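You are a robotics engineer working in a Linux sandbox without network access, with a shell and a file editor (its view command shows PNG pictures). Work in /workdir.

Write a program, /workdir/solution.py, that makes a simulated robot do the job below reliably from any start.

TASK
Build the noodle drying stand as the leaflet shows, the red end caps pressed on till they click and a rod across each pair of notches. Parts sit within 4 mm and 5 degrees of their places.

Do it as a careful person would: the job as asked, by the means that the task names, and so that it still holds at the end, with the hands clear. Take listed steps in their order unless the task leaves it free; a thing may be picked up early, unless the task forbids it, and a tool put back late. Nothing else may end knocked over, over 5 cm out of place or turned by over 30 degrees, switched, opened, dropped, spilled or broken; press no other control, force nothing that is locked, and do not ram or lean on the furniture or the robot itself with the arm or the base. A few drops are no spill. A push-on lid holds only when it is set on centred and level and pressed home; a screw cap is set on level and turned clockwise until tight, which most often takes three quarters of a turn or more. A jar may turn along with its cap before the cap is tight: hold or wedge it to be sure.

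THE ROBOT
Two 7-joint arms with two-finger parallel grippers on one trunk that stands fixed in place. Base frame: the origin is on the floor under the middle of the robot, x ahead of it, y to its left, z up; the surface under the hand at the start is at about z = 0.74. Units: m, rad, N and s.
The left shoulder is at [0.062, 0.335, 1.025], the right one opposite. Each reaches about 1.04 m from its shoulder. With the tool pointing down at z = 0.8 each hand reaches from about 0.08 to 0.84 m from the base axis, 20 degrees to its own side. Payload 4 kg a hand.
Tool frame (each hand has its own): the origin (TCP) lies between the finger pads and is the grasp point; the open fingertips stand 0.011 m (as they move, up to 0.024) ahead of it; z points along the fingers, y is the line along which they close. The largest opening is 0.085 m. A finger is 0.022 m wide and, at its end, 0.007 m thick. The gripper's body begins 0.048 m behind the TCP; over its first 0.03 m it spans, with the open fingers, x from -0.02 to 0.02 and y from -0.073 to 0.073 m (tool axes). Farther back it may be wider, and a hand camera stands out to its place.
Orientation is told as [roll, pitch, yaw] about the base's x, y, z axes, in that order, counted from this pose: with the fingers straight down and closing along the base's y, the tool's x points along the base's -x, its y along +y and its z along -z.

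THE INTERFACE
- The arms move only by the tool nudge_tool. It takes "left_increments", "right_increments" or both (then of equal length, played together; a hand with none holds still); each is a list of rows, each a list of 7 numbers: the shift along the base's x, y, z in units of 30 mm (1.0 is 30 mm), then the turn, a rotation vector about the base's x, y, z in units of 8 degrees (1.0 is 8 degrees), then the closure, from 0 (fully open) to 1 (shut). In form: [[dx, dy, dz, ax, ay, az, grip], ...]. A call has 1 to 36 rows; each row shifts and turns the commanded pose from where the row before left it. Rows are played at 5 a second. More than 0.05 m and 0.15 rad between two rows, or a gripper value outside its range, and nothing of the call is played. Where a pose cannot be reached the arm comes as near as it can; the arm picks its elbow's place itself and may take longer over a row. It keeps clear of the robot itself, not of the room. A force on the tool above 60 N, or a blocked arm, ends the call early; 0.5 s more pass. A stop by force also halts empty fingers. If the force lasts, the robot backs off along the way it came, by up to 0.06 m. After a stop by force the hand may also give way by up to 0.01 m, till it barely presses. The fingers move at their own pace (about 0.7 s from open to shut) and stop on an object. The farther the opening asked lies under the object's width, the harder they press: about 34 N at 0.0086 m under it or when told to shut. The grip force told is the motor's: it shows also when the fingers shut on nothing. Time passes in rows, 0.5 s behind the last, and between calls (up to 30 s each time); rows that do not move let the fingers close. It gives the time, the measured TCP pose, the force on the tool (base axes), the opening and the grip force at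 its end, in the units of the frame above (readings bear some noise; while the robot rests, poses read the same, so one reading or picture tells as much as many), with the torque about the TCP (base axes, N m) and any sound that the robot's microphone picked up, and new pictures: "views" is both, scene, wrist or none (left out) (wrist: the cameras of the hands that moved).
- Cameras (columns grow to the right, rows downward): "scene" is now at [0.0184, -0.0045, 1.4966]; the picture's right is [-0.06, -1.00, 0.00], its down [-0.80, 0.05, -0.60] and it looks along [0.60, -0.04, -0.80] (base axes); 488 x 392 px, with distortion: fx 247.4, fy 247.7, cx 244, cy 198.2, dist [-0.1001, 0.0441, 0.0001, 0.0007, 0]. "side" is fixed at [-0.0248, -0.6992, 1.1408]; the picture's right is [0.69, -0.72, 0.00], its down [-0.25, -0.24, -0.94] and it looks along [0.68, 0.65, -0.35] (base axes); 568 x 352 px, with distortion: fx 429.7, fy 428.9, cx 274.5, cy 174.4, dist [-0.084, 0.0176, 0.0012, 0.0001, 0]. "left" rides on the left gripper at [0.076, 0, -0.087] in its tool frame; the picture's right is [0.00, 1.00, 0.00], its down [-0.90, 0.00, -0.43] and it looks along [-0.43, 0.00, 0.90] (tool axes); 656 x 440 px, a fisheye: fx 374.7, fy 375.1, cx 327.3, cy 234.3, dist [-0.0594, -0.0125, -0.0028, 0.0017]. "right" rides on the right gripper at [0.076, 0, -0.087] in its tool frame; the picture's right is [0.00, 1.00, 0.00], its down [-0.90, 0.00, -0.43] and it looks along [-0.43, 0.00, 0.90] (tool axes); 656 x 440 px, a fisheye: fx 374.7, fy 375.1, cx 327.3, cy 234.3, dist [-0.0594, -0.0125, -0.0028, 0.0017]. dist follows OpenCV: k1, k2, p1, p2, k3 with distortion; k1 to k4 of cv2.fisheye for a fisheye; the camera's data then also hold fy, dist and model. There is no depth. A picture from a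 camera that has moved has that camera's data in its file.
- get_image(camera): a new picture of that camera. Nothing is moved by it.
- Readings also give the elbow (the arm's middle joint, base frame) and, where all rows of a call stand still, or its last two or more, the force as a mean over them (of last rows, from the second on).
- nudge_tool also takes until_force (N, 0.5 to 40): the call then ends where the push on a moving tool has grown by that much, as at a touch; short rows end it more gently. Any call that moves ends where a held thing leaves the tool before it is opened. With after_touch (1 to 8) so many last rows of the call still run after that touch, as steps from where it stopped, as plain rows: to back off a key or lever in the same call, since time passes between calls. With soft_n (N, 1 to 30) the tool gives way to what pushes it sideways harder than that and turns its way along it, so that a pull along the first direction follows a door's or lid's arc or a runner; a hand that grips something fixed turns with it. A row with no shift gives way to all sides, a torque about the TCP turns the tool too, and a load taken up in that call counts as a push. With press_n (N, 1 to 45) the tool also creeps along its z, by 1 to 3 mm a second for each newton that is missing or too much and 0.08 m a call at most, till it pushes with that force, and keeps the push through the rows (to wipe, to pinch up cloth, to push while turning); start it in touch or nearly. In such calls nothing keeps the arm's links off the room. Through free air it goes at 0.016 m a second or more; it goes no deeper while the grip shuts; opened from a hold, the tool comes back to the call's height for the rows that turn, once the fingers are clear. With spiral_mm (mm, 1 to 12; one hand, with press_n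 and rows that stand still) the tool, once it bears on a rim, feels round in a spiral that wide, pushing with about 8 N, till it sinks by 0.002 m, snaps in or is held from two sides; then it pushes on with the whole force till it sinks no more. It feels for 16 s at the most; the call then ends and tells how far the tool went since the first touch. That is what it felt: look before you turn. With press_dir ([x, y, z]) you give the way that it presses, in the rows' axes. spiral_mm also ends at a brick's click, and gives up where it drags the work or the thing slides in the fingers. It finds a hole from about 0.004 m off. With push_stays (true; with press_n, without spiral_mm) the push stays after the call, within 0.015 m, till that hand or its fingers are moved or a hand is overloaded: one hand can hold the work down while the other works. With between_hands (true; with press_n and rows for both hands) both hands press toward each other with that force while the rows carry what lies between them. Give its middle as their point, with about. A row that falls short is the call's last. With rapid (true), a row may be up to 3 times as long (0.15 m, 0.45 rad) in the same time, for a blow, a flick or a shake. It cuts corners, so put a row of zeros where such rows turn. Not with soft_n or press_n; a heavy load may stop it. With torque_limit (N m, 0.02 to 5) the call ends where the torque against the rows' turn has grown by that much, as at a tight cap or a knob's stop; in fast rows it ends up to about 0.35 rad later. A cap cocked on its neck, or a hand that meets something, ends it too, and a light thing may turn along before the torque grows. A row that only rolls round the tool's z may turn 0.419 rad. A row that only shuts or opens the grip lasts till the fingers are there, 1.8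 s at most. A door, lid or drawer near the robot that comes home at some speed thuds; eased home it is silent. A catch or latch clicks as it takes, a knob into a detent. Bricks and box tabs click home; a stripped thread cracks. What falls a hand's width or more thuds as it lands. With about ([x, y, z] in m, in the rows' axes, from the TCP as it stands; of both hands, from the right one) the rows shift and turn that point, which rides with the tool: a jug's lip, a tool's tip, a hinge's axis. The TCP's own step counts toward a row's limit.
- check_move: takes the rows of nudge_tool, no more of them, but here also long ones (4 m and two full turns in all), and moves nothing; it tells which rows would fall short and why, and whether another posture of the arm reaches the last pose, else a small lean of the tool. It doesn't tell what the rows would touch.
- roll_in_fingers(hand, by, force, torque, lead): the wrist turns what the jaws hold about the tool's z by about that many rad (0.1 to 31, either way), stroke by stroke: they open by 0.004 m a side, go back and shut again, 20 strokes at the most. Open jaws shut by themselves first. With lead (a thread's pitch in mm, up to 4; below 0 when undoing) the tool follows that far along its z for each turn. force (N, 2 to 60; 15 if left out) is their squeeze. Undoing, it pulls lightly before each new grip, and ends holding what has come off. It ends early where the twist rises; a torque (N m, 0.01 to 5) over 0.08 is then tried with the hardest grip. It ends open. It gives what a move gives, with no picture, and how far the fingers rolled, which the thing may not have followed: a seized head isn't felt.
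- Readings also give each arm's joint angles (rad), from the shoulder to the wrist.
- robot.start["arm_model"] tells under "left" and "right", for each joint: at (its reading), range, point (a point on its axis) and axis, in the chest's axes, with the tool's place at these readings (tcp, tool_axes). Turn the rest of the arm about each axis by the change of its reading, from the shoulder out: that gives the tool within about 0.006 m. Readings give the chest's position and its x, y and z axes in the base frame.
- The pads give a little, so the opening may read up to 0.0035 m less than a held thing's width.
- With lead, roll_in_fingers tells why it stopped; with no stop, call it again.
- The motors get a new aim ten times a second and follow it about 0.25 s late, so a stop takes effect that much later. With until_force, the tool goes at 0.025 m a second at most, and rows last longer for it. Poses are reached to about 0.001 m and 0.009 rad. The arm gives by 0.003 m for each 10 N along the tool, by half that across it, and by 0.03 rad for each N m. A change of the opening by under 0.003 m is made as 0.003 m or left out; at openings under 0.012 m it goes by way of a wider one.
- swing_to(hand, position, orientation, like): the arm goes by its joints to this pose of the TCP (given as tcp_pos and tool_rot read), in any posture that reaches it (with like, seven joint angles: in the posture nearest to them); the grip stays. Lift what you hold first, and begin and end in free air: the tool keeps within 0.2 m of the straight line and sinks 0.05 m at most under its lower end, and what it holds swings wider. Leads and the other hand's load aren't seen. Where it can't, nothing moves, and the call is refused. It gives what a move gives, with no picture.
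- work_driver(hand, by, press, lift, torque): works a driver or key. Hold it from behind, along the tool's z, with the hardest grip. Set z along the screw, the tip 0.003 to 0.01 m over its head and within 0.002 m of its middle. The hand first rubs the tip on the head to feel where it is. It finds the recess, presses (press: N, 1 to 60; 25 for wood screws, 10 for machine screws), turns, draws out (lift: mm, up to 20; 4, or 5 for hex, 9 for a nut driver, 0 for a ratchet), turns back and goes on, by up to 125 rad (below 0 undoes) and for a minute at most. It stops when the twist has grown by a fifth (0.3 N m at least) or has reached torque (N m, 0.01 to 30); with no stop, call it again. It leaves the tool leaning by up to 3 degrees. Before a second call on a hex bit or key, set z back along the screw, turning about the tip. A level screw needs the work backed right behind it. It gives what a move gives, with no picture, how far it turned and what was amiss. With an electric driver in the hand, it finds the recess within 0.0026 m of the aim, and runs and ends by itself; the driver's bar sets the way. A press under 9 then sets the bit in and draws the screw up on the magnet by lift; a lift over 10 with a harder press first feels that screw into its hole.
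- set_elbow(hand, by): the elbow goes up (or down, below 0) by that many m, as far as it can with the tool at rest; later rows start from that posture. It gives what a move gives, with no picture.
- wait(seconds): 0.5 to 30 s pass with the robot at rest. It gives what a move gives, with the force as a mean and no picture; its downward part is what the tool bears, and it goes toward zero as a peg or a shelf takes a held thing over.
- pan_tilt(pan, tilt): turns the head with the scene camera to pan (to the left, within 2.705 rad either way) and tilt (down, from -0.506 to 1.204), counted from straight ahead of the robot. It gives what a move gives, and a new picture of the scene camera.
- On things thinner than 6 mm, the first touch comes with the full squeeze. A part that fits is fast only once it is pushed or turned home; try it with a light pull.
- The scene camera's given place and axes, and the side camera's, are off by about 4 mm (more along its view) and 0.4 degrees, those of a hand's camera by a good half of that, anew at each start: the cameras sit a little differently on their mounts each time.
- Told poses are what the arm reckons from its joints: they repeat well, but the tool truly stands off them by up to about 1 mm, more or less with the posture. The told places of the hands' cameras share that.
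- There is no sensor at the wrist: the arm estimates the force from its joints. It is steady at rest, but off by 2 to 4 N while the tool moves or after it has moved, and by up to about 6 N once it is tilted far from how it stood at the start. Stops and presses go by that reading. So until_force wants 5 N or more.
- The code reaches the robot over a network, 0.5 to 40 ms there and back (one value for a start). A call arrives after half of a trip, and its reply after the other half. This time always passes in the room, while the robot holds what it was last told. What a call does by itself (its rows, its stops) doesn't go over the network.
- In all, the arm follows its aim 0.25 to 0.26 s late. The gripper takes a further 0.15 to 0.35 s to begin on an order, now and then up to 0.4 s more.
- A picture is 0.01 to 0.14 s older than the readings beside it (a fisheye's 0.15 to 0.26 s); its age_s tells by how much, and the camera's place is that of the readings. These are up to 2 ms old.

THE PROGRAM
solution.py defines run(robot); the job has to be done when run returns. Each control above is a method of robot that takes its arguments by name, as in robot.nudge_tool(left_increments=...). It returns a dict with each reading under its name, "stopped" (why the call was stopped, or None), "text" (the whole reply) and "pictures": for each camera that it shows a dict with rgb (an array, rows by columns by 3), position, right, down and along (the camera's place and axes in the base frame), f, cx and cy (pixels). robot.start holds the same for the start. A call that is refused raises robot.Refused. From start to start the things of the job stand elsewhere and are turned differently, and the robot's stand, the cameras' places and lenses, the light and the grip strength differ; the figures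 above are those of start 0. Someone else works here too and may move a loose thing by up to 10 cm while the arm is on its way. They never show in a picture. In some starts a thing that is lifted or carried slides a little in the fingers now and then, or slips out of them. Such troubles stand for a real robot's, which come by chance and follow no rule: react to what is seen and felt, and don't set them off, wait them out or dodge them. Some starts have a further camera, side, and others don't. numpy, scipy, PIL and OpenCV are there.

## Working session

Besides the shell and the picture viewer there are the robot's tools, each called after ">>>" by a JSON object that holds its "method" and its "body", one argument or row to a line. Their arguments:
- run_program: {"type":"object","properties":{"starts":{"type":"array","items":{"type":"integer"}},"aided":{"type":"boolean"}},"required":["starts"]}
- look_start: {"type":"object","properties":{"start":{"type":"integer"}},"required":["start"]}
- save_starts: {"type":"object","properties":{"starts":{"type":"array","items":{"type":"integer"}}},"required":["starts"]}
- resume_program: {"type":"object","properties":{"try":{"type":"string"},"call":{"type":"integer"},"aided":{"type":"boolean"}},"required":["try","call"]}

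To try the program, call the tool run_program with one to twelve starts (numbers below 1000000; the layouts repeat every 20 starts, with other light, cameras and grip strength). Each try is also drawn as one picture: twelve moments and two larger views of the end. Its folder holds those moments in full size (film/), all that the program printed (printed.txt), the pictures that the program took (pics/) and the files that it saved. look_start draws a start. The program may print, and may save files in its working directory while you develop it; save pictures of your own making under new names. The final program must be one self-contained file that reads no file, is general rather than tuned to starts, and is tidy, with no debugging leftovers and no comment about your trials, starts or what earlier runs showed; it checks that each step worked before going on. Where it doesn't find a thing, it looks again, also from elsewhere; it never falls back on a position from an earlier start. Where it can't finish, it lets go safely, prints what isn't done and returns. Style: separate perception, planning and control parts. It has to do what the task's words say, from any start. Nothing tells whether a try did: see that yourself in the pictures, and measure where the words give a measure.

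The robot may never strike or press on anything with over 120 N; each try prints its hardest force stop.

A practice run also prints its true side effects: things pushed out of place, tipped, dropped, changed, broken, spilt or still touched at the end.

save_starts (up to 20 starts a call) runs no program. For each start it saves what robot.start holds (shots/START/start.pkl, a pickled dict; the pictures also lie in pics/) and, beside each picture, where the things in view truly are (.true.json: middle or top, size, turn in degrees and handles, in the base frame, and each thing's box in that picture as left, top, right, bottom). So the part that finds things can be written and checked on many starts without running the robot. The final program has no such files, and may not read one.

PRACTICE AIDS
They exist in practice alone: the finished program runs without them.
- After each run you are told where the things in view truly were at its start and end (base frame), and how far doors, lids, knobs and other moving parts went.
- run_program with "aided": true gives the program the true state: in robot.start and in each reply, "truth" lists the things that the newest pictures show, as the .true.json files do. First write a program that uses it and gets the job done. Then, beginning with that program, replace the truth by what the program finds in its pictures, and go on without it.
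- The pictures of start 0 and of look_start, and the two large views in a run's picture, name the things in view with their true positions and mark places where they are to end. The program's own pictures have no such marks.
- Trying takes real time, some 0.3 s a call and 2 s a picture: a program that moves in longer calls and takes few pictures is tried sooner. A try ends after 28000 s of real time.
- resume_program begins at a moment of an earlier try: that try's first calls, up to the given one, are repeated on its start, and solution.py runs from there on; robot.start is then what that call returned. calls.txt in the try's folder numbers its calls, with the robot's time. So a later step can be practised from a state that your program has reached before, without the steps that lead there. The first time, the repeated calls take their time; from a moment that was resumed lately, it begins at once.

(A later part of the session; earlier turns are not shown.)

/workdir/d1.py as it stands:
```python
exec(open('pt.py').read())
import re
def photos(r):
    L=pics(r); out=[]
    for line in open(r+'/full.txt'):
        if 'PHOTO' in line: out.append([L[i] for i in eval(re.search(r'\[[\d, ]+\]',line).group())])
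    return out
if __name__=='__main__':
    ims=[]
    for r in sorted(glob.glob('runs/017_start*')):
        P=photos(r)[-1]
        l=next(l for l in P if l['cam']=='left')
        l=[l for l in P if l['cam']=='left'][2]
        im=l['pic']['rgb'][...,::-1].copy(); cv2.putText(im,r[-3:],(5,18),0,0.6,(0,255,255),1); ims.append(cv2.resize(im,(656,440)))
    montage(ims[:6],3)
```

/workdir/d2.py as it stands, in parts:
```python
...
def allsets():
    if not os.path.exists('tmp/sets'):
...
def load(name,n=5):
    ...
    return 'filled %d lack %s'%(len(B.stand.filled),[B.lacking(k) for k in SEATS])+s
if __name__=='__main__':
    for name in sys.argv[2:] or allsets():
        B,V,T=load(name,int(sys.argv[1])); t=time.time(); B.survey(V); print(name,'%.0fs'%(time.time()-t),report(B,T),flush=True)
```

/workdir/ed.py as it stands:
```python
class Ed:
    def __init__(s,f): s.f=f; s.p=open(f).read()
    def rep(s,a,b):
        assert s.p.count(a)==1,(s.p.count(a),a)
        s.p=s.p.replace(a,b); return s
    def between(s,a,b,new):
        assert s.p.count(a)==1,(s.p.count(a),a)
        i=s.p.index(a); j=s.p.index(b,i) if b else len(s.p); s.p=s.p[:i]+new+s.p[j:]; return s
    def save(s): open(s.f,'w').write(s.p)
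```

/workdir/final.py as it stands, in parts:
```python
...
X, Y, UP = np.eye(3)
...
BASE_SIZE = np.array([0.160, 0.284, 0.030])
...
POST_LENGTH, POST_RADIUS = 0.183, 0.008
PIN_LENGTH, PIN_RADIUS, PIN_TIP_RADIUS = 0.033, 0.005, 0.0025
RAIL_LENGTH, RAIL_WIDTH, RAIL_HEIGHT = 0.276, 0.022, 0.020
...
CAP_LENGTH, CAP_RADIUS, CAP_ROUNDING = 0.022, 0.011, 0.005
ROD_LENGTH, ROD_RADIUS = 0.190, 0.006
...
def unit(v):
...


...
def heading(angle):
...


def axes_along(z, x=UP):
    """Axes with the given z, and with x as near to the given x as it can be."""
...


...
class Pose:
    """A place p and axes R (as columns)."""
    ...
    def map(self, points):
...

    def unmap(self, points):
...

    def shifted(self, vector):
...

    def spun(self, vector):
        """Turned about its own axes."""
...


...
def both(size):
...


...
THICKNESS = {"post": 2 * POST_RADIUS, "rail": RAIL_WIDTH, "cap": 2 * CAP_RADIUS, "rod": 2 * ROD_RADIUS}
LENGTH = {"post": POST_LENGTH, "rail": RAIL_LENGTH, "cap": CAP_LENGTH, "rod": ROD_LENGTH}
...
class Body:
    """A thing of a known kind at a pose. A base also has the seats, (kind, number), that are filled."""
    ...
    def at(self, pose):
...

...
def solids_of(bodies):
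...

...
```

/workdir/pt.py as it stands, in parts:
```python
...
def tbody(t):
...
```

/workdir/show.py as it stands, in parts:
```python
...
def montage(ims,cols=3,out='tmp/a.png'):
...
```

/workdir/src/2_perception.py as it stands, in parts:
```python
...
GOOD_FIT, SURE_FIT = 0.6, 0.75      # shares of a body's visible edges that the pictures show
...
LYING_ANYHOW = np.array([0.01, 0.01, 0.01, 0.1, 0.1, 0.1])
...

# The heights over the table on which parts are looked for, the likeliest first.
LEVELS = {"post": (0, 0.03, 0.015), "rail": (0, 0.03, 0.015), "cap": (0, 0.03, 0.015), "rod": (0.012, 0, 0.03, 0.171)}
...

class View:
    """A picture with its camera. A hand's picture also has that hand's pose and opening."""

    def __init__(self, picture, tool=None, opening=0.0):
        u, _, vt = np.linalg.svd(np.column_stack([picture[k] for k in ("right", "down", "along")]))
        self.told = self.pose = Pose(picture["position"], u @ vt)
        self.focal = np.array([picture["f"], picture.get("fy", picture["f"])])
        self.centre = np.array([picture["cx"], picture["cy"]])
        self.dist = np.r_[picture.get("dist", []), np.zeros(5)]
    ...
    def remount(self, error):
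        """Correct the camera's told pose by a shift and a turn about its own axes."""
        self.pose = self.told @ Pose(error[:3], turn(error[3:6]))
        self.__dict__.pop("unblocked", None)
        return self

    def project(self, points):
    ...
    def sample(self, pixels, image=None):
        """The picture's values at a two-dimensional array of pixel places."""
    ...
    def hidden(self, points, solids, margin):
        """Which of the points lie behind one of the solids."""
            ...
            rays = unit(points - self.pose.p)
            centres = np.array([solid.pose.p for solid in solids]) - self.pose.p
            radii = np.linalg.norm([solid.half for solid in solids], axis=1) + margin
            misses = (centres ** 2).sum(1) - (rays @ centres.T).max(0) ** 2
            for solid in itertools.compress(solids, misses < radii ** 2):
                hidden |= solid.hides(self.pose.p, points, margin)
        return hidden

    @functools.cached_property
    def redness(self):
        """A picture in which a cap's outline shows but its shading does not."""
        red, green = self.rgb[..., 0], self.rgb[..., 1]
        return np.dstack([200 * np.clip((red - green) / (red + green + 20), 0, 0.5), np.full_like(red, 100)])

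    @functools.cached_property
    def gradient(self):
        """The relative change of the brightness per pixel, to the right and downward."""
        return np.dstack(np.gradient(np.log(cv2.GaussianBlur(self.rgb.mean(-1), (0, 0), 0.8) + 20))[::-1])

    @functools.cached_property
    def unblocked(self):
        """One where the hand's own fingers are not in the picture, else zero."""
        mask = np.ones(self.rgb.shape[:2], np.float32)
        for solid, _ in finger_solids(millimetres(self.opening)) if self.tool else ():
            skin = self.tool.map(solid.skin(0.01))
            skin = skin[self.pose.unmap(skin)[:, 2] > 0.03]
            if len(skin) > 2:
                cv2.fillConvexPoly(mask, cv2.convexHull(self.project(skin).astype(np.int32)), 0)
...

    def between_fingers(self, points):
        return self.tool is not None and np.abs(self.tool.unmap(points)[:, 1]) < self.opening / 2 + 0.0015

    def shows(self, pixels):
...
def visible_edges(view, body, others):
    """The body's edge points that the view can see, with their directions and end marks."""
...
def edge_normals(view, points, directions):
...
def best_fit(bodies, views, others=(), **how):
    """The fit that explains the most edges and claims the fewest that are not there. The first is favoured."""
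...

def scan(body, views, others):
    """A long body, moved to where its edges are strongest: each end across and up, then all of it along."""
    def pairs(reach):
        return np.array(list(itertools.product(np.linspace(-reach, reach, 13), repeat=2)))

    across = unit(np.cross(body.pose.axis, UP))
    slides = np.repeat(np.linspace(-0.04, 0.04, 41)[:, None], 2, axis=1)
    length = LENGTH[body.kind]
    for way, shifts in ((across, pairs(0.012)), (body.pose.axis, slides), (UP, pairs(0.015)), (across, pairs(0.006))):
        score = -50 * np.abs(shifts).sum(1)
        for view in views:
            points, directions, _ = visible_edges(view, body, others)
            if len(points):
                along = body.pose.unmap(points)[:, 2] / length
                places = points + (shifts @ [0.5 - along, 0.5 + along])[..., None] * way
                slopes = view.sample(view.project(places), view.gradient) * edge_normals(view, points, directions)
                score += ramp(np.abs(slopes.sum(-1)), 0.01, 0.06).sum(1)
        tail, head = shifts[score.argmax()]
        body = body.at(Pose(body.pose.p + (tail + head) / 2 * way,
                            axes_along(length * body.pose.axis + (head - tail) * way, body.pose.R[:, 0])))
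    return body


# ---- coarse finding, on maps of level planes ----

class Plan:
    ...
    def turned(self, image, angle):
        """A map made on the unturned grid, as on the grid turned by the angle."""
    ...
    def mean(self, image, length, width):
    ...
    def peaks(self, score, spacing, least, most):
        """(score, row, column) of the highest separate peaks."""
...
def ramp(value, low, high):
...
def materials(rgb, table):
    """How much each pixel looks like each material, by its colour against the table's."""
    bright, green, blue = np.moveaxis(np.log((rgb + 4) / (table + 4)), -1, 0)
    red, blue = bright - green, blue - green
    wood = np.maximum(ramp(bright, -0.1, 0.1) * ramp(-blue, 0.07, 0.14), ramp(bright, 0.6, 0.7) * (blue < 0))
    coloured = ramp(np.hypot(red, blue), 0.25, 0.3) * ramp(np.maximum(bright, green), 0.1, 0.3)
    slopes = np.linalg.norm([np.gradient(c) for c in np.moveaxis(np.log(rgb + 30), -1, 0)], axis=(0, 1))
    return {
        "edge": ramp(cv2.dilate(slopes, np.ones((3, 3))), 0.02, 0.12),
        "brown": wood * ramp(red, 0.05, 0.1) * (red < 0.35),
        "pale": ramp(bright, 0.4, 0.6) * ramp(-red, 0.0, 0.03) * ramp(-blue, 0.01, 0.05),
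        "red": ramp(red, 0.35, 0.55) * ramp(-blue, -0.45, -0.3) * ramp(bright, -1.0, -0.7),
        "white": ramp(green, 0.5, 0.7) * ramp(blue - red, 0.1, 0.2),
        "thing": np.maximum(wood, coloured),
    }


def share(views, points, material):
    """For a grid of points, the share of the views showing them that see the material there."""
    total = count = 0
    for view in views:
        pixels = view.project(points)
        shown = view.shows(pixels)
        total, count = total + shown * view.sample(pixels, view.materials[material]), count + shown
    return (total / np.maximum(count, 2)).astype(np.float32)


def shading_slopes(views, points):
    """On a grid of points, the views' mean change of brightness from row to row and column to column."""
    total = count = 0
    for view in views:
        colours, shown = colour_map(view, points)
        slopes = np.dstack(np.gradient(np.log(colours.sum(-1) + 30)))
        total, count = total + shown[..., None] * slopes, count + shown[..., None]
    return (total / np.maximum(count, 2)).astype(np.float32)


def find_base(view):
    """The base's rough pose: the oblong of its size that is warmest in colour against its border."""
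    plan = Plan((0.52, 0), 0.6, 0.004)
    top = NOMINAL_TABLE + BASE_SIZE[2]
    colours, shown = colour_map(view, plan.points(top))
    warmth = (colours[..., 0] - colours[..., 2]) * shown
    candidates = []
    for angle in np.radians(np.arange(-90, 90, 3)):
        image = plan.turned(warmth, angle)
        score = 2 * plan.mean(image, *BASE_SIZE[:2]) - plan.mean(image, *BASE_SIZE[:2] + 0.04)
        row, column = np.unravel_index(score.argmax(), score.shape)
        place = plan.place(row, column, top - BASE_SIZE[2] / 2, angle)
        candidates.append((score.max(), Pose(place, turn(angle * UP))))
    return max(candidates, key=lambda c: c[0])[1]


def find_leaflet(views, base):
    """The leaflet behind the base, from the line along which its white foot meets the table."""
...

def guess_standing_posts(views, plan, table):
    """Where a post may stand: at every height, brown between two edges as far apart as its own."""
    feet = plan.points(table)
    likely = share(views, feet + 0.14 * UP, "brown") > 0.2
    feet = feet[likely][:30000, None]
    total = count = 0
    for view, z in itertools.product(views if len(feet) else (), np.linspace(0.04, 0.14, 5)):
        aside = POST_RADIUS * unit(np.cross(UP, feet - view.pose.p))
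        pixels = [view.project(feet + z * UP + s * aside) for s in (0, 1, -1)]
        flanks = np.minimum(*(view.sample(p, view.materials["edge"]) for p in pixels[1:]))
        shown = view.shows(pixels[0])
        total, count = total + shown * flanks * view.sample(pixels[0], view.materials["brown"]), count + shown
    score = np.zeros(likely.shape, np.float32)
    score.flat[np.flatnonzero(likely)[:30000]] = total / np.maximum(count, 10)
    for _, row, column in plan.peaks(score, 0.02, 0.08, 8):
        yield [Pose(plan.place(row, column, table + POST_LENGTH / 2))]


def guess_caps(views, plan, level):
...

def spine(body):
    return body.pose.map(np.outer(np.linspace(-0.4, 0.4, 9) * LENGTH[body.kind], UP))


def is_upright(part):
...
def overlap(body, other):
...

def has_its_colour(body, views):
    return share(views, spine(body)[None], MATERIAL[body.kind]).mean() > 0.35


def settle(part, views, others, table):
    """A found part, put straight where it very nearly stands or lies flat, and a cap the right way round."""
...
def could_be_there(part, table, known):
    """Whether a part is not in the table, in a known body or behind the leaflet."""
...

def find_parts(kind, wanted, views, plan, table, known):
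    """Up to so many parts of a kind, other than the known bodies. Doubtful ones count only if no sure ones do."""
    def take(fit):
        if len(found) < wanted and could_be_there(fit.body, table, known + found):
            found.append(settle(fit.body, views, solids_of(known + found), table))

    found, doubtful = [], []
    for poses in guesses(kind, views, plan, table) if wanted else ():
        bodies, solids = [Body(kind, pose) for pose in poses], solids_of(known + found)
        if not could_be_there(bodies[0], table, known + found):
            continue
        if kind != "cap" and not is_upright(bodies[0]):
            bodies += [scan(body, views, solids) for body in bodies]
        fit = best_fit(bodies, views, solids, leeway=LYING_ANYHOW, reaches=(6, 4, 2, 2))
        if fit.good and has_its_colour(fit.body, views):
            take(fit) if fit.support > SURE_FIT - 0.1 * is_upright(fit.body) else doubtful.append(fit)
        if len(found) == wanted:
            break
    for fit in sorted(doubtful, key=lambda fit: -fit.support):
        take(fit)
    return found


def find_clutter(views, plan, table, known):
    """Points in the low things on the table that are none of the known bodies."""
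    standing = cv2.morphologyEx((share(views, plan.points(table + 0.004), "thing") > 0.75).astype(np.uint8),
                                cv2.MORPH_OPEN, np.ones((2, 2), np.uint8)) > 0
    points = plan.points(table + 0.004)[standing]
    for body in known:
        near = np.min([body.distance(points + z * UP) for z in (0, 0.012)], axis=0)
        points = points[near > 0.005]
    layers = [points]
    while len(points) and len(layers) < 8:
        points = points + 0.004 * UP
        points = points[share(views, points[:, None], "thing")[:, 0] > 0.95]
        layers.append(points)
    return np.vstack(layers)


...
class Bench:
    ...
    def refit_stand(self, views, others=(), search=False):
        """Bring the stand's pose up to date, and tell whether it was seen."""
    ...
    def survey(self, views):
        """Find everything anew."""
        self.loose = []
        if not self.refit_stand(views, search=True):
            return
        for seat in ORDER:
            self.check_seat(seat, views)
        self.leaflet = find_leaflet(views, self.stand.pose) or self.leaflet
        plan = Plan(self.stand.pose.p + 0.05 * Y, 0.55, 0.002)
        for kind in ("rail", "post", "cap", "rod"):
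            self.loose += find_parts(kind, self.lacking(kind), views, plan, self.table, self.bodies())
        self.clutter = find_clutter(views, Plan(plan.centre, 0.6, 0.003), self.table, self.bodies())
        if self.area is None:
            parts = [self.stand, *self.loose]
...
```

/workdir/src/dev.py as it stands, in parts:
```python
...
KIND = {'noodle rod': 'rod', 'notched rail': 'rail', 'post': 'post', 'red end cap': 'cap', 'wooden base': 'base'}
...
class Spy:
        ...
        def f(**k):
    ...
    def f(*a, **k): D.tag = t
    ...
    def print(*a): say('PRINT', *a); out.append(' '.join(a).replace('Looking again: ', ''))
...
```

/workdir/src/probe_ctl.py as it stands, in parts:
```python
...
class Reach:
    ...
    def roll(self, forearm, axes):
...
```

View /workdir/tmp/a.png

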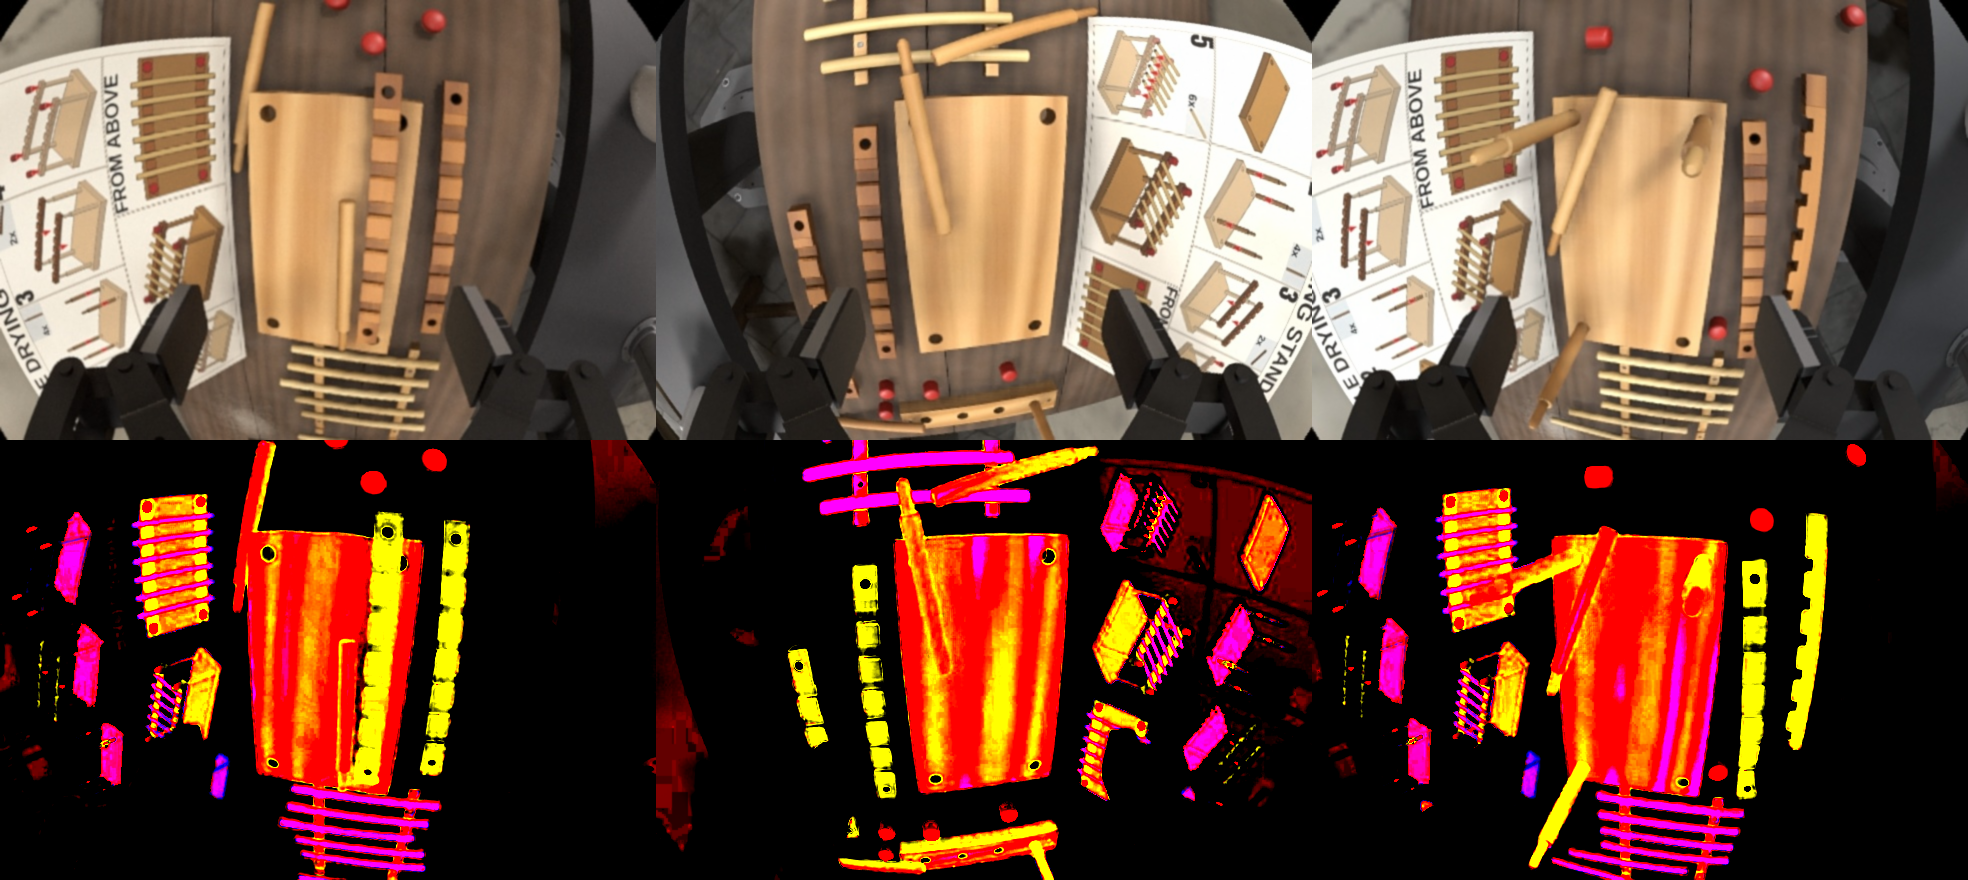

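```bash
cd /workdir && cp -r src tmp/src_v1 && python - <<'E'
from ed import Ed
e=Ed('src/2_perception.py')
e.between("# The heights over the table on which parts","class View:",'''CAP_LEVELS = (0, 0.03, 0.015, 0.175)    # heights over the table on which caps are looked for
MATERIAL = {"post": "tan", "rail": "brown", "cap": "red", "rod": "pale"}
BARREL = {"post": POST_LENGTH - PIN_LENGTH, "rail": RAIL_LENGTH, "rod": ROD_LENGTH}     # lengths of even thickness


''')
e.rep('''    def between_fingers(self, points):''','''    @functools.cached_property
    def segments(self):
        """The picture's straight edges, each as the rays through its two ends."""
        u, v = np.meshgrid(np.arange(-480, 481), np.arange(-330, 331))
        flat = self.sample(self.project(self.pose.map(np.dstack([u, v, np.full(u.shape, self.focal[0])]))))
        grey = np.clip(110 * np.log((flat[..., 1:].mean(-1) + 30) / 30), 0, 255).astype(np.uint8)
        lines = cv2.createLineSegmentDetector(cv2.LSD_REFINE_STD, quant=1.0).detect(grey)[0]
        ends = (np.zeros(0) if lines is None else lines).reshape(-1, 2, 2) - (480, 330)
        rays = unit(np.dstack([ends, np.full((len(ends), 2), self.focal[0])])) @ self.pose.R.T
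        return rays[np.linalg.norm(rays[:, 0] - rays[:, 1], axis=1) > 0.04]

    def between_fingers(self, points):''')
e.rep('''        self.__dict__.pop("unblocked", None)
''','''        for stale in ("unblocked", "segments"):
            self.__dict__.pop(stale, None)
''')
e.between("def scan(body","# ---- coarse finding",'''def slide(body, views, others):
    """A long body, moved along itself to where its edges are strongest."""
    shifts = np.linspace(-0.05, 0.05, 67)[:, None] * body.pose.axis
    score = -20 * np.linalg.norm(shifts, axis=1)
    for view in views:
        points, directions, _ = visible_edges(view, body, others)
        if len(points):
            slopes = view.sample(view.project(points + shifts[:, None]), view.gradient)
            score += ramp(np.abs((slopes * edge_normals(view, points, directions)).sum(-1)), 0.01, 0.06).sum(1)
    return body.at(body.pose.shifted(shifts[score.argmax()]))


''')
e.between("    slopes = np.linalg.norm([np.gradient(c)","def share(",'''    pale = ramp(bright, 0.4, 0.6) * ramp(-red, 0.0, 0.03) * ramp(-blue, 0.01, 0.05)
    return {
        "pale": pale,
        "tan": wood * (1 - pale) * (red < 0.35),
        "brown": wood * ramp(red, 0.05, 0.1) * (red < 0.35),
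        "red": ramp(red, 0.35, 0.55) * ramp(-blue, -0.45, -0.3) * ramp(bright, -1.0, -0.7),
        "white": ramp(green, 0.5, 0.7) * ramp(blue - red, 0.1, 0.2),
        "thing": np.maximum(wood, coloured),
    }


''')
e.between("def share(","def find_base(",'''def share(views, points, material, blockers=()):
    """For a grid of points, the share of the views showing them that see the material there."""
    total = count = 0
    for view in views:
        pixels = view.project(points)
        shown = view.shows(pixels) & ~view.hidden(points.reshape(-1, 3), blockers, 0).reshape(points.shape[:-1])
        total, count = total + shown * view.sample(pixels, view.materials[material]), count + shown
    return (total / np.maximum(count, 2)).astype(np.float32)


''')
e.between("def guess_standing_posts","def spine(",'''def guess_caps(views, plan, table, blockers):
    """Groups of poses at which a cap may be, the likeliest first: one group for each red spot."""
    for z in table + CAP_RADIUS + np.array(CAP_LEVELS):
        red = share(views, plan.points(z), "red", blockers)
        score = plan.mean(red, 0.018, 0.018) - plan.mean(red, 0.06, 0.06)
        for _, row, column in plan.peaks(score, 0.014, 0.2, 8):
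            place = plan.place(row, column, z)
            yield [Pose(place)] + [Pose(place, axes_along(heading(a))) for a in np.arange(6) * np.pi / 6]


class Flanks:
    """The straight edges in some views that may bound a long part of a kind.

    Each has its view, its eye, its two rays, and the plane (normal, offset) in which the part's axis then lies.
    """

    def __init__(self, kind, views):
        rows = []
        for i, view in enumerate(views):
            rays = np.vstack([view.segments, view.segments[:, ::-1]])
            normals = unit(np.cross(rays[:, 0], rays[:, 1]))
            along = np.linspace(0.1, 0.9, 5)[:, None]
            inside = view.project(view.pose.p + rays[:, :1] * along + rays[:, 1:] * (1 - along)
                                  + 0.009 * normals[:, None])
            colour = (view.sample(inside, view.materials[MATERIAL[kind]]) * view.shows(inside)).mean(1)
            rows += [(i, view.pose.p, pair, normal) for pair, normal in zip(rays[colour > 0.4], normals[colour > 0.4])]
        self.views, self.eyes, self.rays, self.normals = map(np.array, zip(*rows, (0, UP, (X, X), UP)))
        steep = np.abs(self.normals[:, 2])
        self.radii = THICKNESS[kind] / 2 * (0.95 * (steep + np.sqrt(1 - steep ** 2)) if kind == "rail" else 1 + 0 * steep)
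        self.offsets = (self.normals * self.eyes).sum(1) + self.radii

    def crossings(self, seed):
        """For each flank, the two ends of the stretch of axis that it has in common with the seed flank."""
        start = self.eyes[seed] + self.radii[seed] * self.normals[seed]
        depths = (self.offsets - self.normals @ start)[:, None] / (self.normals @ self.rays[seed].T + 1e-9)
        return start + depths[..., None] * self.rays[seed]

    def spans(self, chosen, middles, axes):
        """From where to where the chosen flanks run along each line (or along their own one)."""
        rays, away = self.rays[chosen], (self.eyes[chosen] - middles)[..., None, :]
        slant = (rays * axes[..., None, :]).sum(-1)
        return ((away * axes[..., None, :]).sum(-1) - slant * (away * rays).sum(-1)) / (1 - slant ** 2 + 1e-9)


def trace_stick(kind, flanks, seed, table):
    """The line that most flanks bear out along with the seed flank: (score, pose of the barrel, those flanks)."""
    length, ends = BARREL[kind], flanks.crossings(seed)
    middles, axes = ends.mean(1), unit(ends[:, 1] - ends[:, 0])
    spans = flanks.spans(slice(None), middles, axes)
    near = np.flatnonzero((np.abs(ends[..., 2] - table - 0.11) < 0.11).all(1) & (np.abs(spans) < length).all(1)
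                          & (np.linalg.norm(ends[:, 1] - ends[:, 0], axis=1) < length + 0.01)
                          & (flanks.views != flanks.views[seed]))
    if not len(near):
        return 0, None, near
    middles, axes = middles[near, None], axes[near, None]
    near = np.r_[near, np.flatnonzero((flanks.views == flanks.views[seed])
                                      & (np.abs(flanks.normals @ flanks.normals[seed]) > 0.98))]
    spans = flanks.spans(near, middles, axes)
    misses = ((flanks.normals[near] * middles).sum(-1) - flanks.offsets[near])[..., None] \\
        + spans * (flanks.normals[near] * axes).sum(-1)[..., None]
    agree = (np.abs(misses).max(-1) < THICKNESS[kind] / 8) & (np.abs(spans) < length).all(-1)
    lengths, sides = np.ptp(spans, axis=-1) * agree, spans[..., 0] < spans[..., 1]
    best = np.sqrt(((lengths * sides).sum(1) + 0.01) * ((lengths * ~sides).sum(1) + 0.01)).argmax()
    ticks = np.arange(-length, length, 0.004)
    cover = np.zeros((flanks.views.max() + 1, 2, len(ticks)))
    for flank, span, side in itertools.compress(zip(near, np.sort(spans[best]), sides[best]), agree[best]):
        cover[flanks.views[flank], int(side), (ticks > span[0]) & (ticks < span[1])] = 1
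    profile = (cover.min(1) + 0.25 * cover.max(1)).sum(0)
    window = np.convolve(profile, np.ones(int(length / 0.004)) / (length / 0.004), "same")
    middle = ticks[window > 0.98 * window.max()].mean() if window.any() else 0
    return window.max(), Pose(middles[best, 0] + middle * axes[best, 0], axes_along(axes[best, 0])), near[agree[best]]


def guess_sticks(kind, views, table):
    """Groups of poses at which a long part may be, the likeliest first: one group for each line traced."""
    flanks = Flanks(kind, views)
    angles = np.linalg.norm(flanks.rays[:, 0] - flanks.rays[:, 1], axis=1)
    traces, spent = [], angles < 0.1
    for seed in np.argsort(-angles):
        if not spent[seed]:
            traces.append(trace_stick(kind, flanks, seed, table))
            spent[traces[-1][2]] |= traces[-1][0] > 2.5
    taken = []
    for score, pose, _ in sorted(traces, key=lambda trace: -trace[0]):
        stretch = pose.map(np.outer(both(0.1), UP))
        if score > 0.8 and not any(np.abs(other.unmap(stretch) * (1, 1, 0.05)).max() < 0.005 for other in taken):
            taken.append(pose)
            ways = {"rod": [0 * X], "post": [0 * X, np.pi * X], "rail": np.outer(np.arange(4), np.pi / 2 * UP)}
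            yield [pose.spun(way) @ Pose((LENGTH[kind] - BARREL[kind]) / 2 * UP) for way in ways[kind]]


''')
e.rep('''def has_its_colour(body, views):
    return share(views, spine(body)[None], MATERIAL[body.kind]).mean() > 0.35
''','''def has_its_colour(body, views, blockers):
    return share(views, spine(body)[None], MATERIAL[body.kind], blockers).mean() > 0.35
''')
e.between("def find_parts(","def find_clutter",'''def find_parts(kind, wanted, views, plan, table, known):
    """Up to so many parts of a kind, other than the known bodies. Doubtful ones count only if no sure ones do."""
    def take(fit):
        if len(found) < wanted and could_be_there(fit.body, table, known + found):
            found.append(settle(fit.body, views, solids_of(known + found), table))

    found, doubtful = [], []
    guesses = guess_caps(views, plan, table, solids_of(known)) if kind == "cap" else guess_sticks(kind, views, table)
    for poses in guesses if wanted else ():
        bodies, solids = [Body(kind, pose) for pose in poses], solids_of(known + found)
        if not any(could_be_there(body, table - 0.03, known + found) for body in bodies):
            continue
        if kind != "cap":
            bodies += [slide(body, views, solids) for body in bodies]
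        fit = best_fit(bodies, views, solids, leeway=LYING_ANYHOW, reaches=(6, 4, 2, 2))
        if fit.good and has_its_colour(fit.body, views, solids):
            take(fit) if fit.support > SURE_FIT - 0.1 * is_upright(fit.body) else doubtful.append(fit)
        if len(found) == wanted:
            break
    for fit in sorted(doubtful, key=lambda fit: -fit.support):
        take(fit)
    return found


''')
e.save()
E
cat > d3.py <<'E'
# ranks of the true sticks among the traces
exec(open('d2.py').read().split("if __name__=='__main__':\n    for name")[0])
_ts=trace_stick; SC={}
def trace_stick(*a):
    r=_ts(*a)
    if r[1] is not None: SC[id(r[1])]=r[0]; KEEP.append(r)
    return r
for name in sys.argv[2:] or allsets():
    B,V,T=load(name,int(sys.argv[1])); t=time.time(); [v.segments for v in V]; s='%s seg %.1fs n%d'%(name,time.time()-t,sum(len(v.segments) for v in V))
    B.refit_stand(V); B.leaflet=find_leaflet(V,B.stand.pose)
    for k in ('rail','post','rod'):
        KEEP=[]; t=time.time(); G=list(guess_sticks(k,V,B.table)); dt=time.time()-t
        sc=lambda g:max(r[0] for r in KEEP if np.linalg.norm(r[1].p-g[0].map(-(LENGTH[k]-BARREL[k])/2*UP))<1e-6)
        G=[g for g in G if any(could_be_there(Body(k,p),B.table-0.03,B.bodies()) for p in g)]
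        TT=[t for t in T if KIND[t['name']]==k and not overlap(Body(k,Pose(t['centre'],tbody(t).pose.R)),B.stand)]; out=[]; hit=set()
        for g in G:
            d=[min((np.hypot(*p.unmap(t['centre'])[:2]),abs(p.unmap(t['centre'])[2])) for p in g[:1]) + (min(abs(p.unmap(t['centre'])[2]) for p in g),) for t in TT]
            j=[j for j,x in enumerate(d) if x[0]<0.005 and x[2]<0.06 and j not in hit]
            if j: hit.add(j[0]); out.append('%.1f(%d)'%(sc(g),d[j[0]][2]*1e3))
            elif len(hit)<len(TT): out.append('x')
            elif out[-1:]!=['.'] and not (out and out[-1].startswith('[')): out.append('[%.1f]'%sc(g))
        s+=' | %s %.1fs n%d %s%s'%(k,dt,len(G),' '.join(out).replace('x x','xx').replace('x x','xx'),' MISS%d'%(len(TT)-len(hit)) if len(hit)<len(TT) else '')
    print(s,flush=True)
E
python d3.py 5 d302a d304b d306a d309a d311c d317b n6_14 n101_0
```

```text
Traceback (most recent call last):
  File "/workdir/d3.py", line 12, in <module>
    KEEP=[]; t=time.time(); G=list(guess_sticks(k,V,B.table)); dt=time.time()-t
                              ~~~~^^^^^^^^^^^^^^^^^^^^^^^^^^^
  File "<string>", line 813, in guess_sticks
AttributeError: 'NoneType' object has no attribute 'map'
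```

```bash
cd /workdir && python - <<'E'
from ed import Ed
Ed('src/2_perception.py').rep('''        stretch = pose.map(np.outer(both(0.1), UP))
        if score > 0.8 and not any(np.abs(other.unmap(stretch) * (1, 1, 0.05)).max() < 0.005 for other in taken):
''','''        if score < 0.8:
            break
        stretch = pose.map(np.outer(both(0.1), UP))
        if not any(np.abs(other.unmap(stretch) * (1, 1, 0.05)).max() < 0.005 for other in taken):
''').save()
E
python d3.py 5 d302a d304b d306a d309a d311c d317b n6_14 n101_0
```

```text
d302a seg 1.0s n2809 | rail 0.2s n7 xxxxxxx MISS2 | post 0.5s n24 3.2(4) xxxxxxxxxxxxxxxx 0.9(14) [0.9] | rod 0.1s n11 4.2(1) 3.8(0) 3.3(0) 3.3(1) 3.2(0) 3.0(0) [2.4]
d304b seg 0.8s n2476 | rail 0.2s n14 xx 2.6(20) xxxxxxxxxxx MISS1 | post 0.7s n56 x 2.4(1) xxxxxxxxxxxxxxxxxxx 1.3(13) xxxxxxxxxxxxxxx 1.0(1) xxxxxxxxxxxxxxxxxx MISS1 | rod 0.1s n12 3.7(5) x 2.7(3) xxx 2.1(14) xxxxx MISS3
d306a seg 0.8s n2715 | rail 0.4s n15 2.4(13) x 2.0(0) [2.0] | post 1.3s n58 6.8(4) xxxxx 2.4(5) x 2.2(3) xxxxxxxx 1.5(3) [1.4] | rod 0.0s n7 6.5(2) 5.3(1) 4.4(0) 3.7(0) 3.2(0) 2.7(1) [2.7]
d309a seg 0.9s n2726 | rail 0.5s n9 xxx 1.8(3) xxxxx MISS1 | post 1.0s n40 3.2(0) x 2.3(1) xxxxxx 1.3(3) xxxxxxxxxxxxxxxxxxxx 0.9(16) [0.9] | rod 0.1s n12 4.3(0) 3.6(0) 3.2(2) 3.1(1) 2.7(2) 2.6(4) [2.4]
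d311c seg 0.7s n2538 | rail 0.8s n4 [1.0] | post 1.3s n59 [2.2] | rod 0.1s n18 3.1(2) 3.0(0) x 2.7(1) xxxxx 1.3(13) x 1.3(18) xxxxxx MISS1
d317b seg 0.8s n2737 | rail 0.3s n8 1.8(0) 1.7(7) [1.4] | post 0.9s n34 xxxxxxxxxxx 1.2(3) [1.2] | rod 0.1s n11 4.7(1) 4.1(2) 3.7(0) xx 3.4(0) 3.2(0) x 1.8(1) [1.7]
n6_14 seg 0.8s n2655 | rail 0.2s n10 x 1.5(3) xxxxxxxx MISS1 | post 0.5s n41 xx 1.4(2) [1.4] | rod 0.1s n11 4.2(1) 3.3(0) x 2.6(0) 2.4(1) 2.4(1) xxx 1.6(3) [0.8]
n101_0 seg 0.8s n2702 | rail 0.2s n6 xxx 1.5(6) xx MISS1 | post 0.6s n24 3.6(1) x 1.9(3) x 1.4(8) xxxxxxxxxxx 0.9(7) [0.9] | rod 0.0s n10 4.7(1) 4.4(0) 3.6(1) 3.4(0) 3.4(0) 3.2(1) [2.7]
```

```bash
cd /workdir && cat > d4.py <<'E'
exec(open('d2.py').read().split("if __name__=='__main__':\n    for name")[0])
ims=[]
for a in sys.argv[2:]:
    name,k=a.split(':'); B,V,T=load(name); v=V[int(k)]
    im=cv2.resize(np.clip(v.rgb,0,255).astype(np.uint8)[...,::-1],None,fx=1.5,fy=1.5)
    F=Flanks(sys.argv[1],[v])
    def line(r,c,o=0):
        p=v.project(v.pose.p+o+np.linspace(0,1,8)[:,None]*(r[1]-r[0])+r[0]); cv2.polylines(im,[np.round(((p+0.5)*1.5-0.5)*16).astype(np.int32)],False,c,1,cv2.LINE_AA,4)
    for r in v.segments: line(r,(255,0,0))
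    for r in F.rays[:-1]: line(r,(0,255,0))
    ims.append(im)
montage(ims,2)
E
python d4.py post d317b:5 d302a:2 n101_0:6 d304b:5
```

```text
(no output)
```

View /workdir/tmp/a.png

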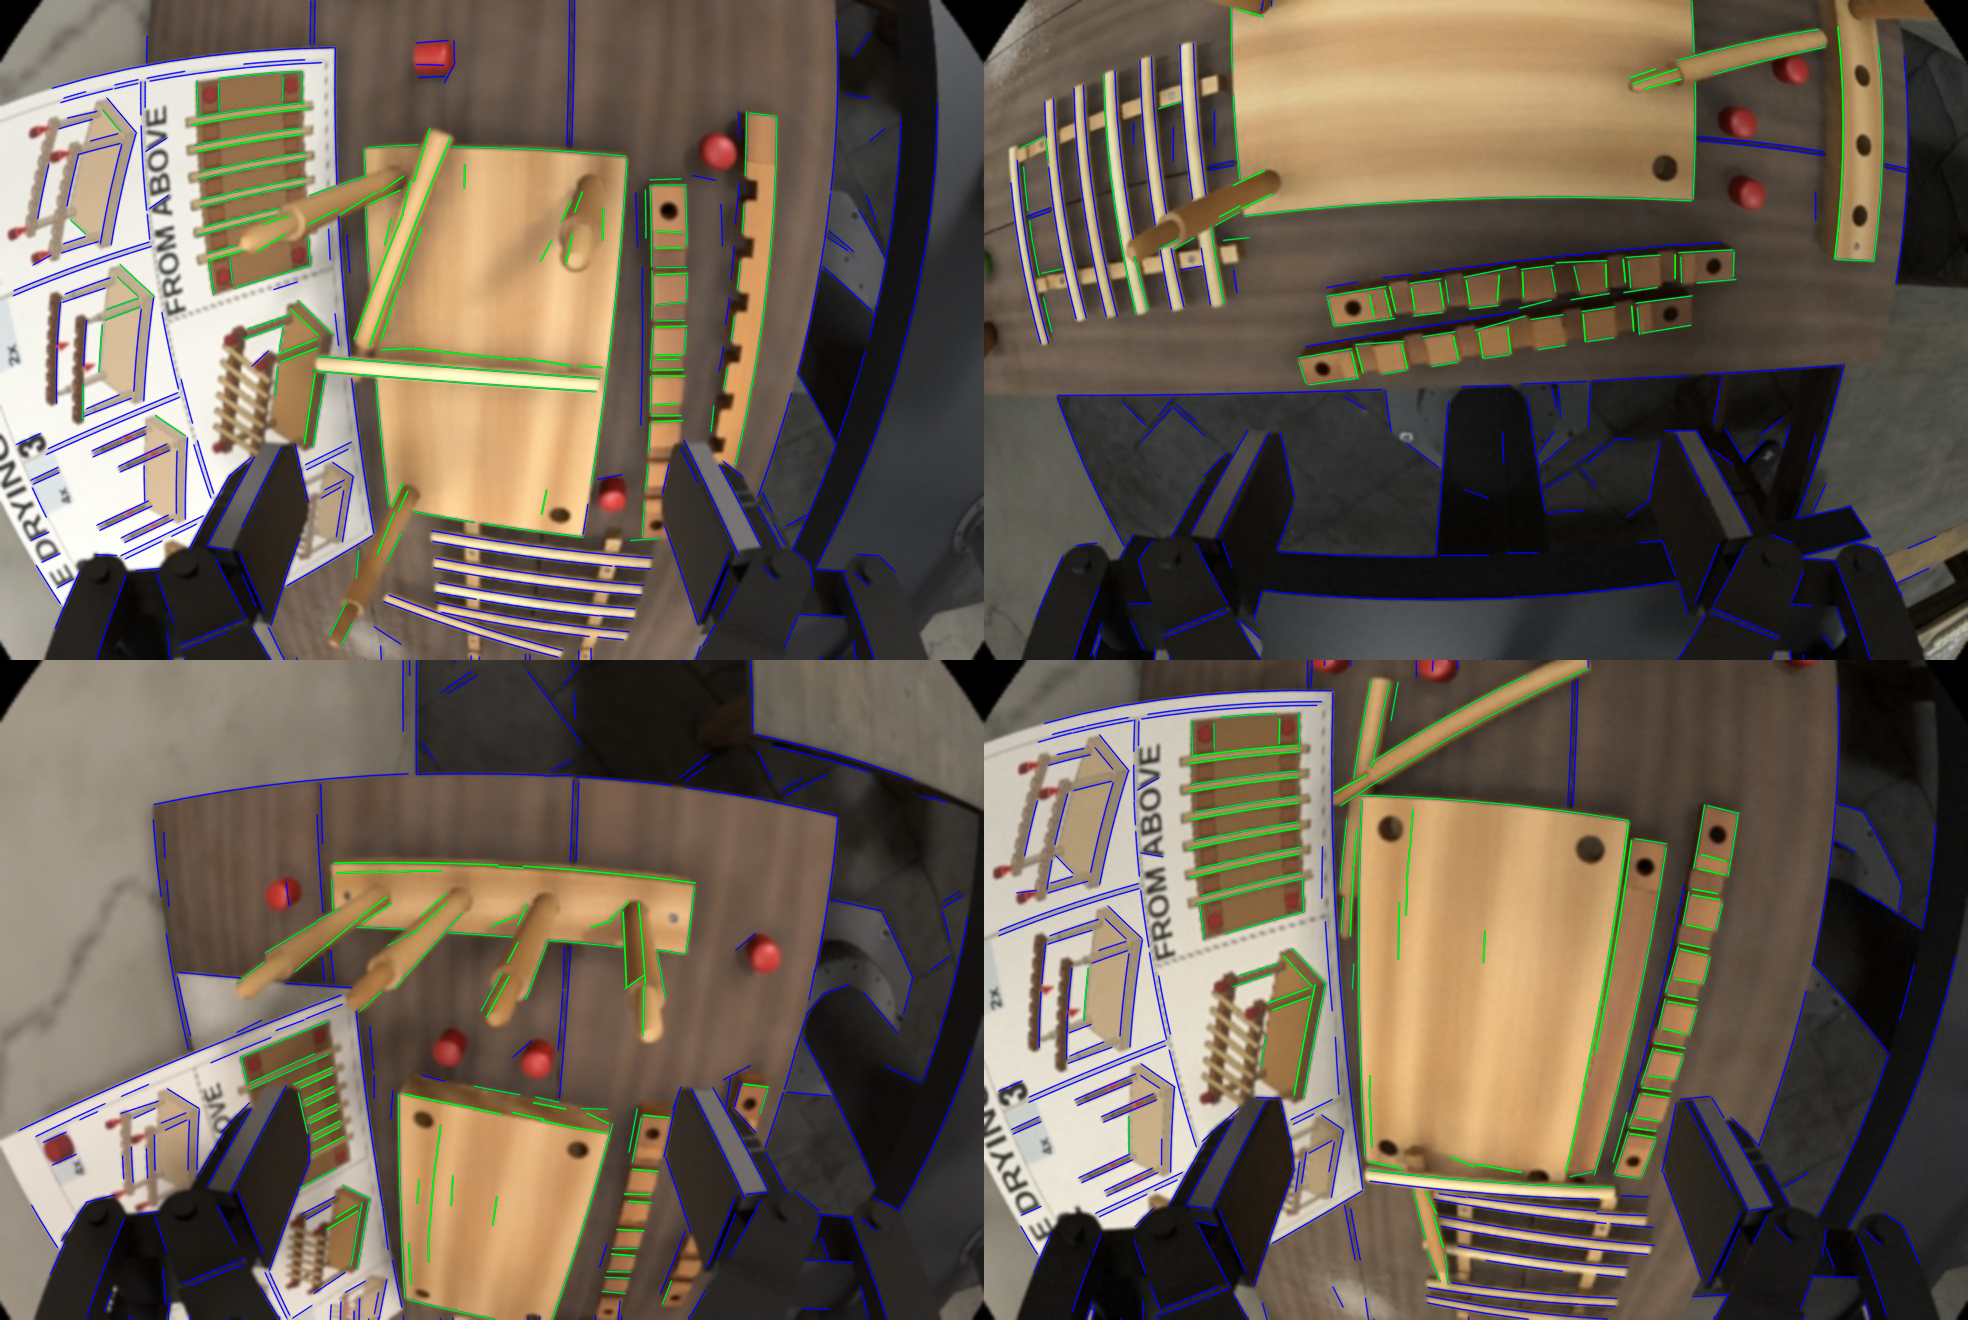

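```bash
cd /workdir && python - <<'E'
from ed import Ed
old=open('tmp/src_v1/2_perception.py').read()
def cut(a,b): i=old.index(a); return old[i:old.index(b,i)]
e=Ed('src/2_perception.py')
e.between("def slide(body","# ---- coarse finding",cut("def scan(body","# ---- coarse finding"))
e.rep("def find_base(",cut("def shading_slopes","def find_base(")+"def find_base(")
e.rep('''    pale = ramp(bright, 0.4, 0.6) * ramp(-red, 0.0, 0.03) * ramp(-blue, 0.01, 0.05)
    return {
''','''    pale = ramp(bright, 0.4, 0.6) * ramp(-red, 0.0, 0.03) * ramp(-blue, 0.01, 0.05)
    slopes = np.linalg.norm([np.gradient(c) for c in np.moveaxis(np.log(rgb + 30), -1, 0)], axis=(0, 1))
    return {
        "edge": ramp(cv2.dilate(slopes, np.ones((3, 3))), 0.02, 0.12),
''')
e.rep("def guess_caps(",cut("def guess_standing_posts","def guess_caps")+'''def guess_level_rails(views, plan, level):
    """Where a rail may lie on a level: between two straight edges as long and as far apart as its own."""
    z, shift = level + RAIL_HEIGHT / 2, int(round(RAIL_WIDTH / 2 / plan.step))
    slopes, colour = shading_slopes(views, plan.points(level + RAIL_HEIGHT)), share(views, plan.points(z), "brown")
    best, best_angle = np.zeros((2, plan.size, plan.size), np.float32)
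    for angle in np.radians(np.arange(0, 180, 2)):
        across = plan.turned(slopes[..., 0] * np.cos(angle) - slopes[..., 1] * np.sin(angle), angle)
        edges = np.abs(plan.mean(across, RAIL_LENGTH, 0.004))
        inside = ramp(plan.mean(plan.turned(colour, angle), RAIL_LENGTH, 0.006), 0.3, 1)
        score = plan.turned(inside * np.minimum(np.roll(edges, shift, 0), np.roll(edges, -shift, 0)), -angle)
        best_angle[score > best] = angle
        best = np.maximum(best, score)
    peaks = plan.peaks(best, 0.008, 0.008, 200)
    poses = [Pose(plan.place(row, column, z), axes_along(heading(best_angle[row, column]))) for _, row, column in peaks]
    return distinct(poses, 0.015)[:8]


def distinct(poses, spacing):
    """Of the poses of long parts, those that do not repeat the line of an earlier one."""
    kept = []
    for pose in poses:
        stretch = pose.map(np.outer(both(0.1), UP))
        if all(np.abs(other.unmap(stretch) * (1, 1, 0.05)).max() > spacing for other in kept):
            kept.append(pose)
    return kept


def guess_caps(''')
e.rep('''        yield [Pose(plan.place(row, column, table + POST_LENGTH / 2))]''','''        yield Pose(plan.place(row, column, table + POST_LENGTH / 2))''')
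e.between("def guess_sticks(","def spine(",'''def trace_sticks(kind, views, table):
    """Where the barrel of a long part may be, however it lies or leans: the likeliest first."""
    flanks = Flanks(kind, views)
    angles = np.linalg.norm(flanks.rays[:, 0] - flanks.rays[:, 1], axis=1)
    traces, spent = [], angles < 0.1
    for seed in np.argsort(-angles):
        if not spent[seed]:
            traces.append(trace_stick(kind, flanks, seed, table))
            spent[traces[-1][2]] |= traces[-1][0] > 0.4 * len(views)
    traces.sort(key=lambda trace: -trace[0])
    return distinct([pose for score, pose, _ in traces if score > 0.7], 0.004)


def guesses(kind, views, plan, table, blockers):
    """Groups of poses at which a part may be, the likeliest first: one group for each place."""
    if kind == "cap":
        yield from guess_caps(views, plan, table, blockers)
        return
    if kind == "post":
        yield from ([pose] for pose in guess_standing_posts(views, plan, table))
    turns = {"rod": [0 * X], "post": [0 * X, np.pi * X], "rail": np.outer(np.arange(4), np.pi / 2 * UP)}[kind]
    ways = [Pose().spun(way) @ Pose((LENGTH[kind] - BARREL[kind]) / 2 * UP) for way in turns]
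    for level in (table, table + BASE_SIZE[2]) if kind == "rail" else ():
        yield from ([pose @ way for way in ways] for pose in guess_level_rails(views, plan, level))
    yield from ([pose @ way for way in ways] for pose in trace_sticks(kind, views, table))


''')
e.between("    guesses = guess_caps(views, plan, table, solids_of(known)) if","        fit = best_fit(bodies, views, solids, leeway=LYING_ANYHOW",'''    for poses in guesses(kind, views, plan, table, solids_of(known)) if wanted else ():
        bodies, solids = [Body(kind, pose) for pose in poses], solids_of(known + found)
        if not could_be_there(bodies[0], table - 0.01, known + found) or not has_its_colour(bodies[0], views, solids):
            continue
        if kind != "cap" and not is_upright(bodies[0]):
            bodies += [scan(body, views, solids) for body in bodies]
''')
e.rep('for kind in ("rail", "post", "cap", "rod"):','for kind in ("rail", "rod", "cap", "post"):')
e.save()
E
cat > par.sh <<'E'
#!/bin/bash
# par.sh script arg names...: run in two halves
s=$1; a=$2; shift; shift; n=("$@"); [ ${#n[@]} = 0 ] && n=($(ls tmp/sets | sed 's/.pkl//'))
A=(); B=(); for i in ${!n[@]}; do (( i%2 )) && B+=(${n[$i]}) || A+=(${n[$i]}); done
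export OMP_NUM_THREADS=1 OPENBLAS_NUM_THREADS=1
timeout 570 python $s $a ${A[@]} > tmp/o1.txt 2>&1 & timeout 570 python $s $a ${B[@]} > tmp/o2.txt 2>&1; wait; sort -s -k1,1 tmp/o1.txt tmp/o2.txt | cut -c1-${W:-300}
E
chmod +x par.sh; ./par.sh d2.py 5
```

```text
d300a 17s filled 5 lack [0, 0, 0, 0]
d300b 18s filled 5 lack [0, 0, 0, 0]
d302a 50s filled 2 lack [1, 0, 1, 0] MISS post[0.708, -0.287, 0.832] t0
d302b 57s filled 2 lack [0, 0, 1, 0] MISS post[0.708, -0.287, 0.832] t0 FALSE post[0.708, -0.287, 0.847]
d304a 19s filled 0 lack [0, 0, 0, 0]
d304b 32s filled 0 lack [0, 0, 0, 0] MISS rod[0.483, 0.24, 0.758] t90 MISS rod[0.483, 0.278, 0.758] t90 MISS rod[0.506, 0.352, 0.746] t90 FALSE rod[0.483, 0.257, 0.761] FALSE rod[0.483, 0.293, 0.761] FALSE rod[0.517, 0.091, 0.782]
d306a 23s filled 0 lack [0, 0, 0, 0] off rail[0.38, -0.159, 0.78] 0.4mm t179/0
d306b 55s filled 0 lack [0, 0, 0, 0]
d306c 44s filled 0 lack [0, 0, 0, 0]
d309a 29s filled 0 lack [0, 0, 0, 0] MISS post[0.35, -0.344, 0.759] t103 FALSE post[0.424, 0.204, 0.753]
d309b 30s filled 0 lack [1, 0, 0, 0] MISS post[0.35, -0.344, 0.759] t103 off cap[0.607, -0.254, 0.751] 4.2mm t179/180
d309c 25s filled 0 lack [1, 0, 0, 0] MISS post[0.35, -0.344, 0.759] t103 off cap[0.607, -0.254, 0.751] 4.3mm t179/180
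d311a 48s filled 6 lack [0, 0, 0, 0]
d311b 49s filled 6 lack [0, 0, 0, 0] off rod[0.527, 0.093, 0.921] 3.8mm t90/90
d311c 50s filled 6 lack [0, 0, 0, 0] off rod[0.484, 0.321, 0.762] 4.1mm t89/90
d313a 15s filled 6 lack [0, 0, 0, 0]
d313b 15s filled 6 lack [0, 0, 0, 0]
d313c 15s filled 6 lack [0, 0, 0, 0]
d317a 27s filled 3 lack [0, 0, 0, 0]
d317b 62s filled 3 lack [0, 0, 0, 0] MISS post[0.54, -0.209, 0.778] t90 off rod[0.499, -0.142, 0.784] 3.6mm t95/95 FALSE post[0.494, 0.129, 0.747]
n100_0 16s filled 0 lack [0, 0, 0, 0]
n100_2 18s filled 5 lack [0, 0, 0, 1] MISS rod[0.562, 0.31, 0.746] t90
n101_0 21s filled 0 lack [0, 0, 0, 0]
n103_0 55s filled 0 lack [0, 0, 1, 0] MISS cap[0.538, -0.342, 0.751] t0
n103_4 3s filled 14 lack [0, 0, 0, 2] MISS rod[0.483, -0.132, 0.913] t90 MISS rod[0.363, 0.373, 0.746] t90
n105_0 15s filled 0 lack [0, 0, 0, 0]
n107_0 45s filled 0 lack [0, 0, 0, 0]
n109_0 18s filled 0 lack [0, 0, 0, 0]
n109_1 1s filled 16 lack [0, 0, 0, 0]
n6_14 29s filled 3 lack [0, 0, 0, 0]
```

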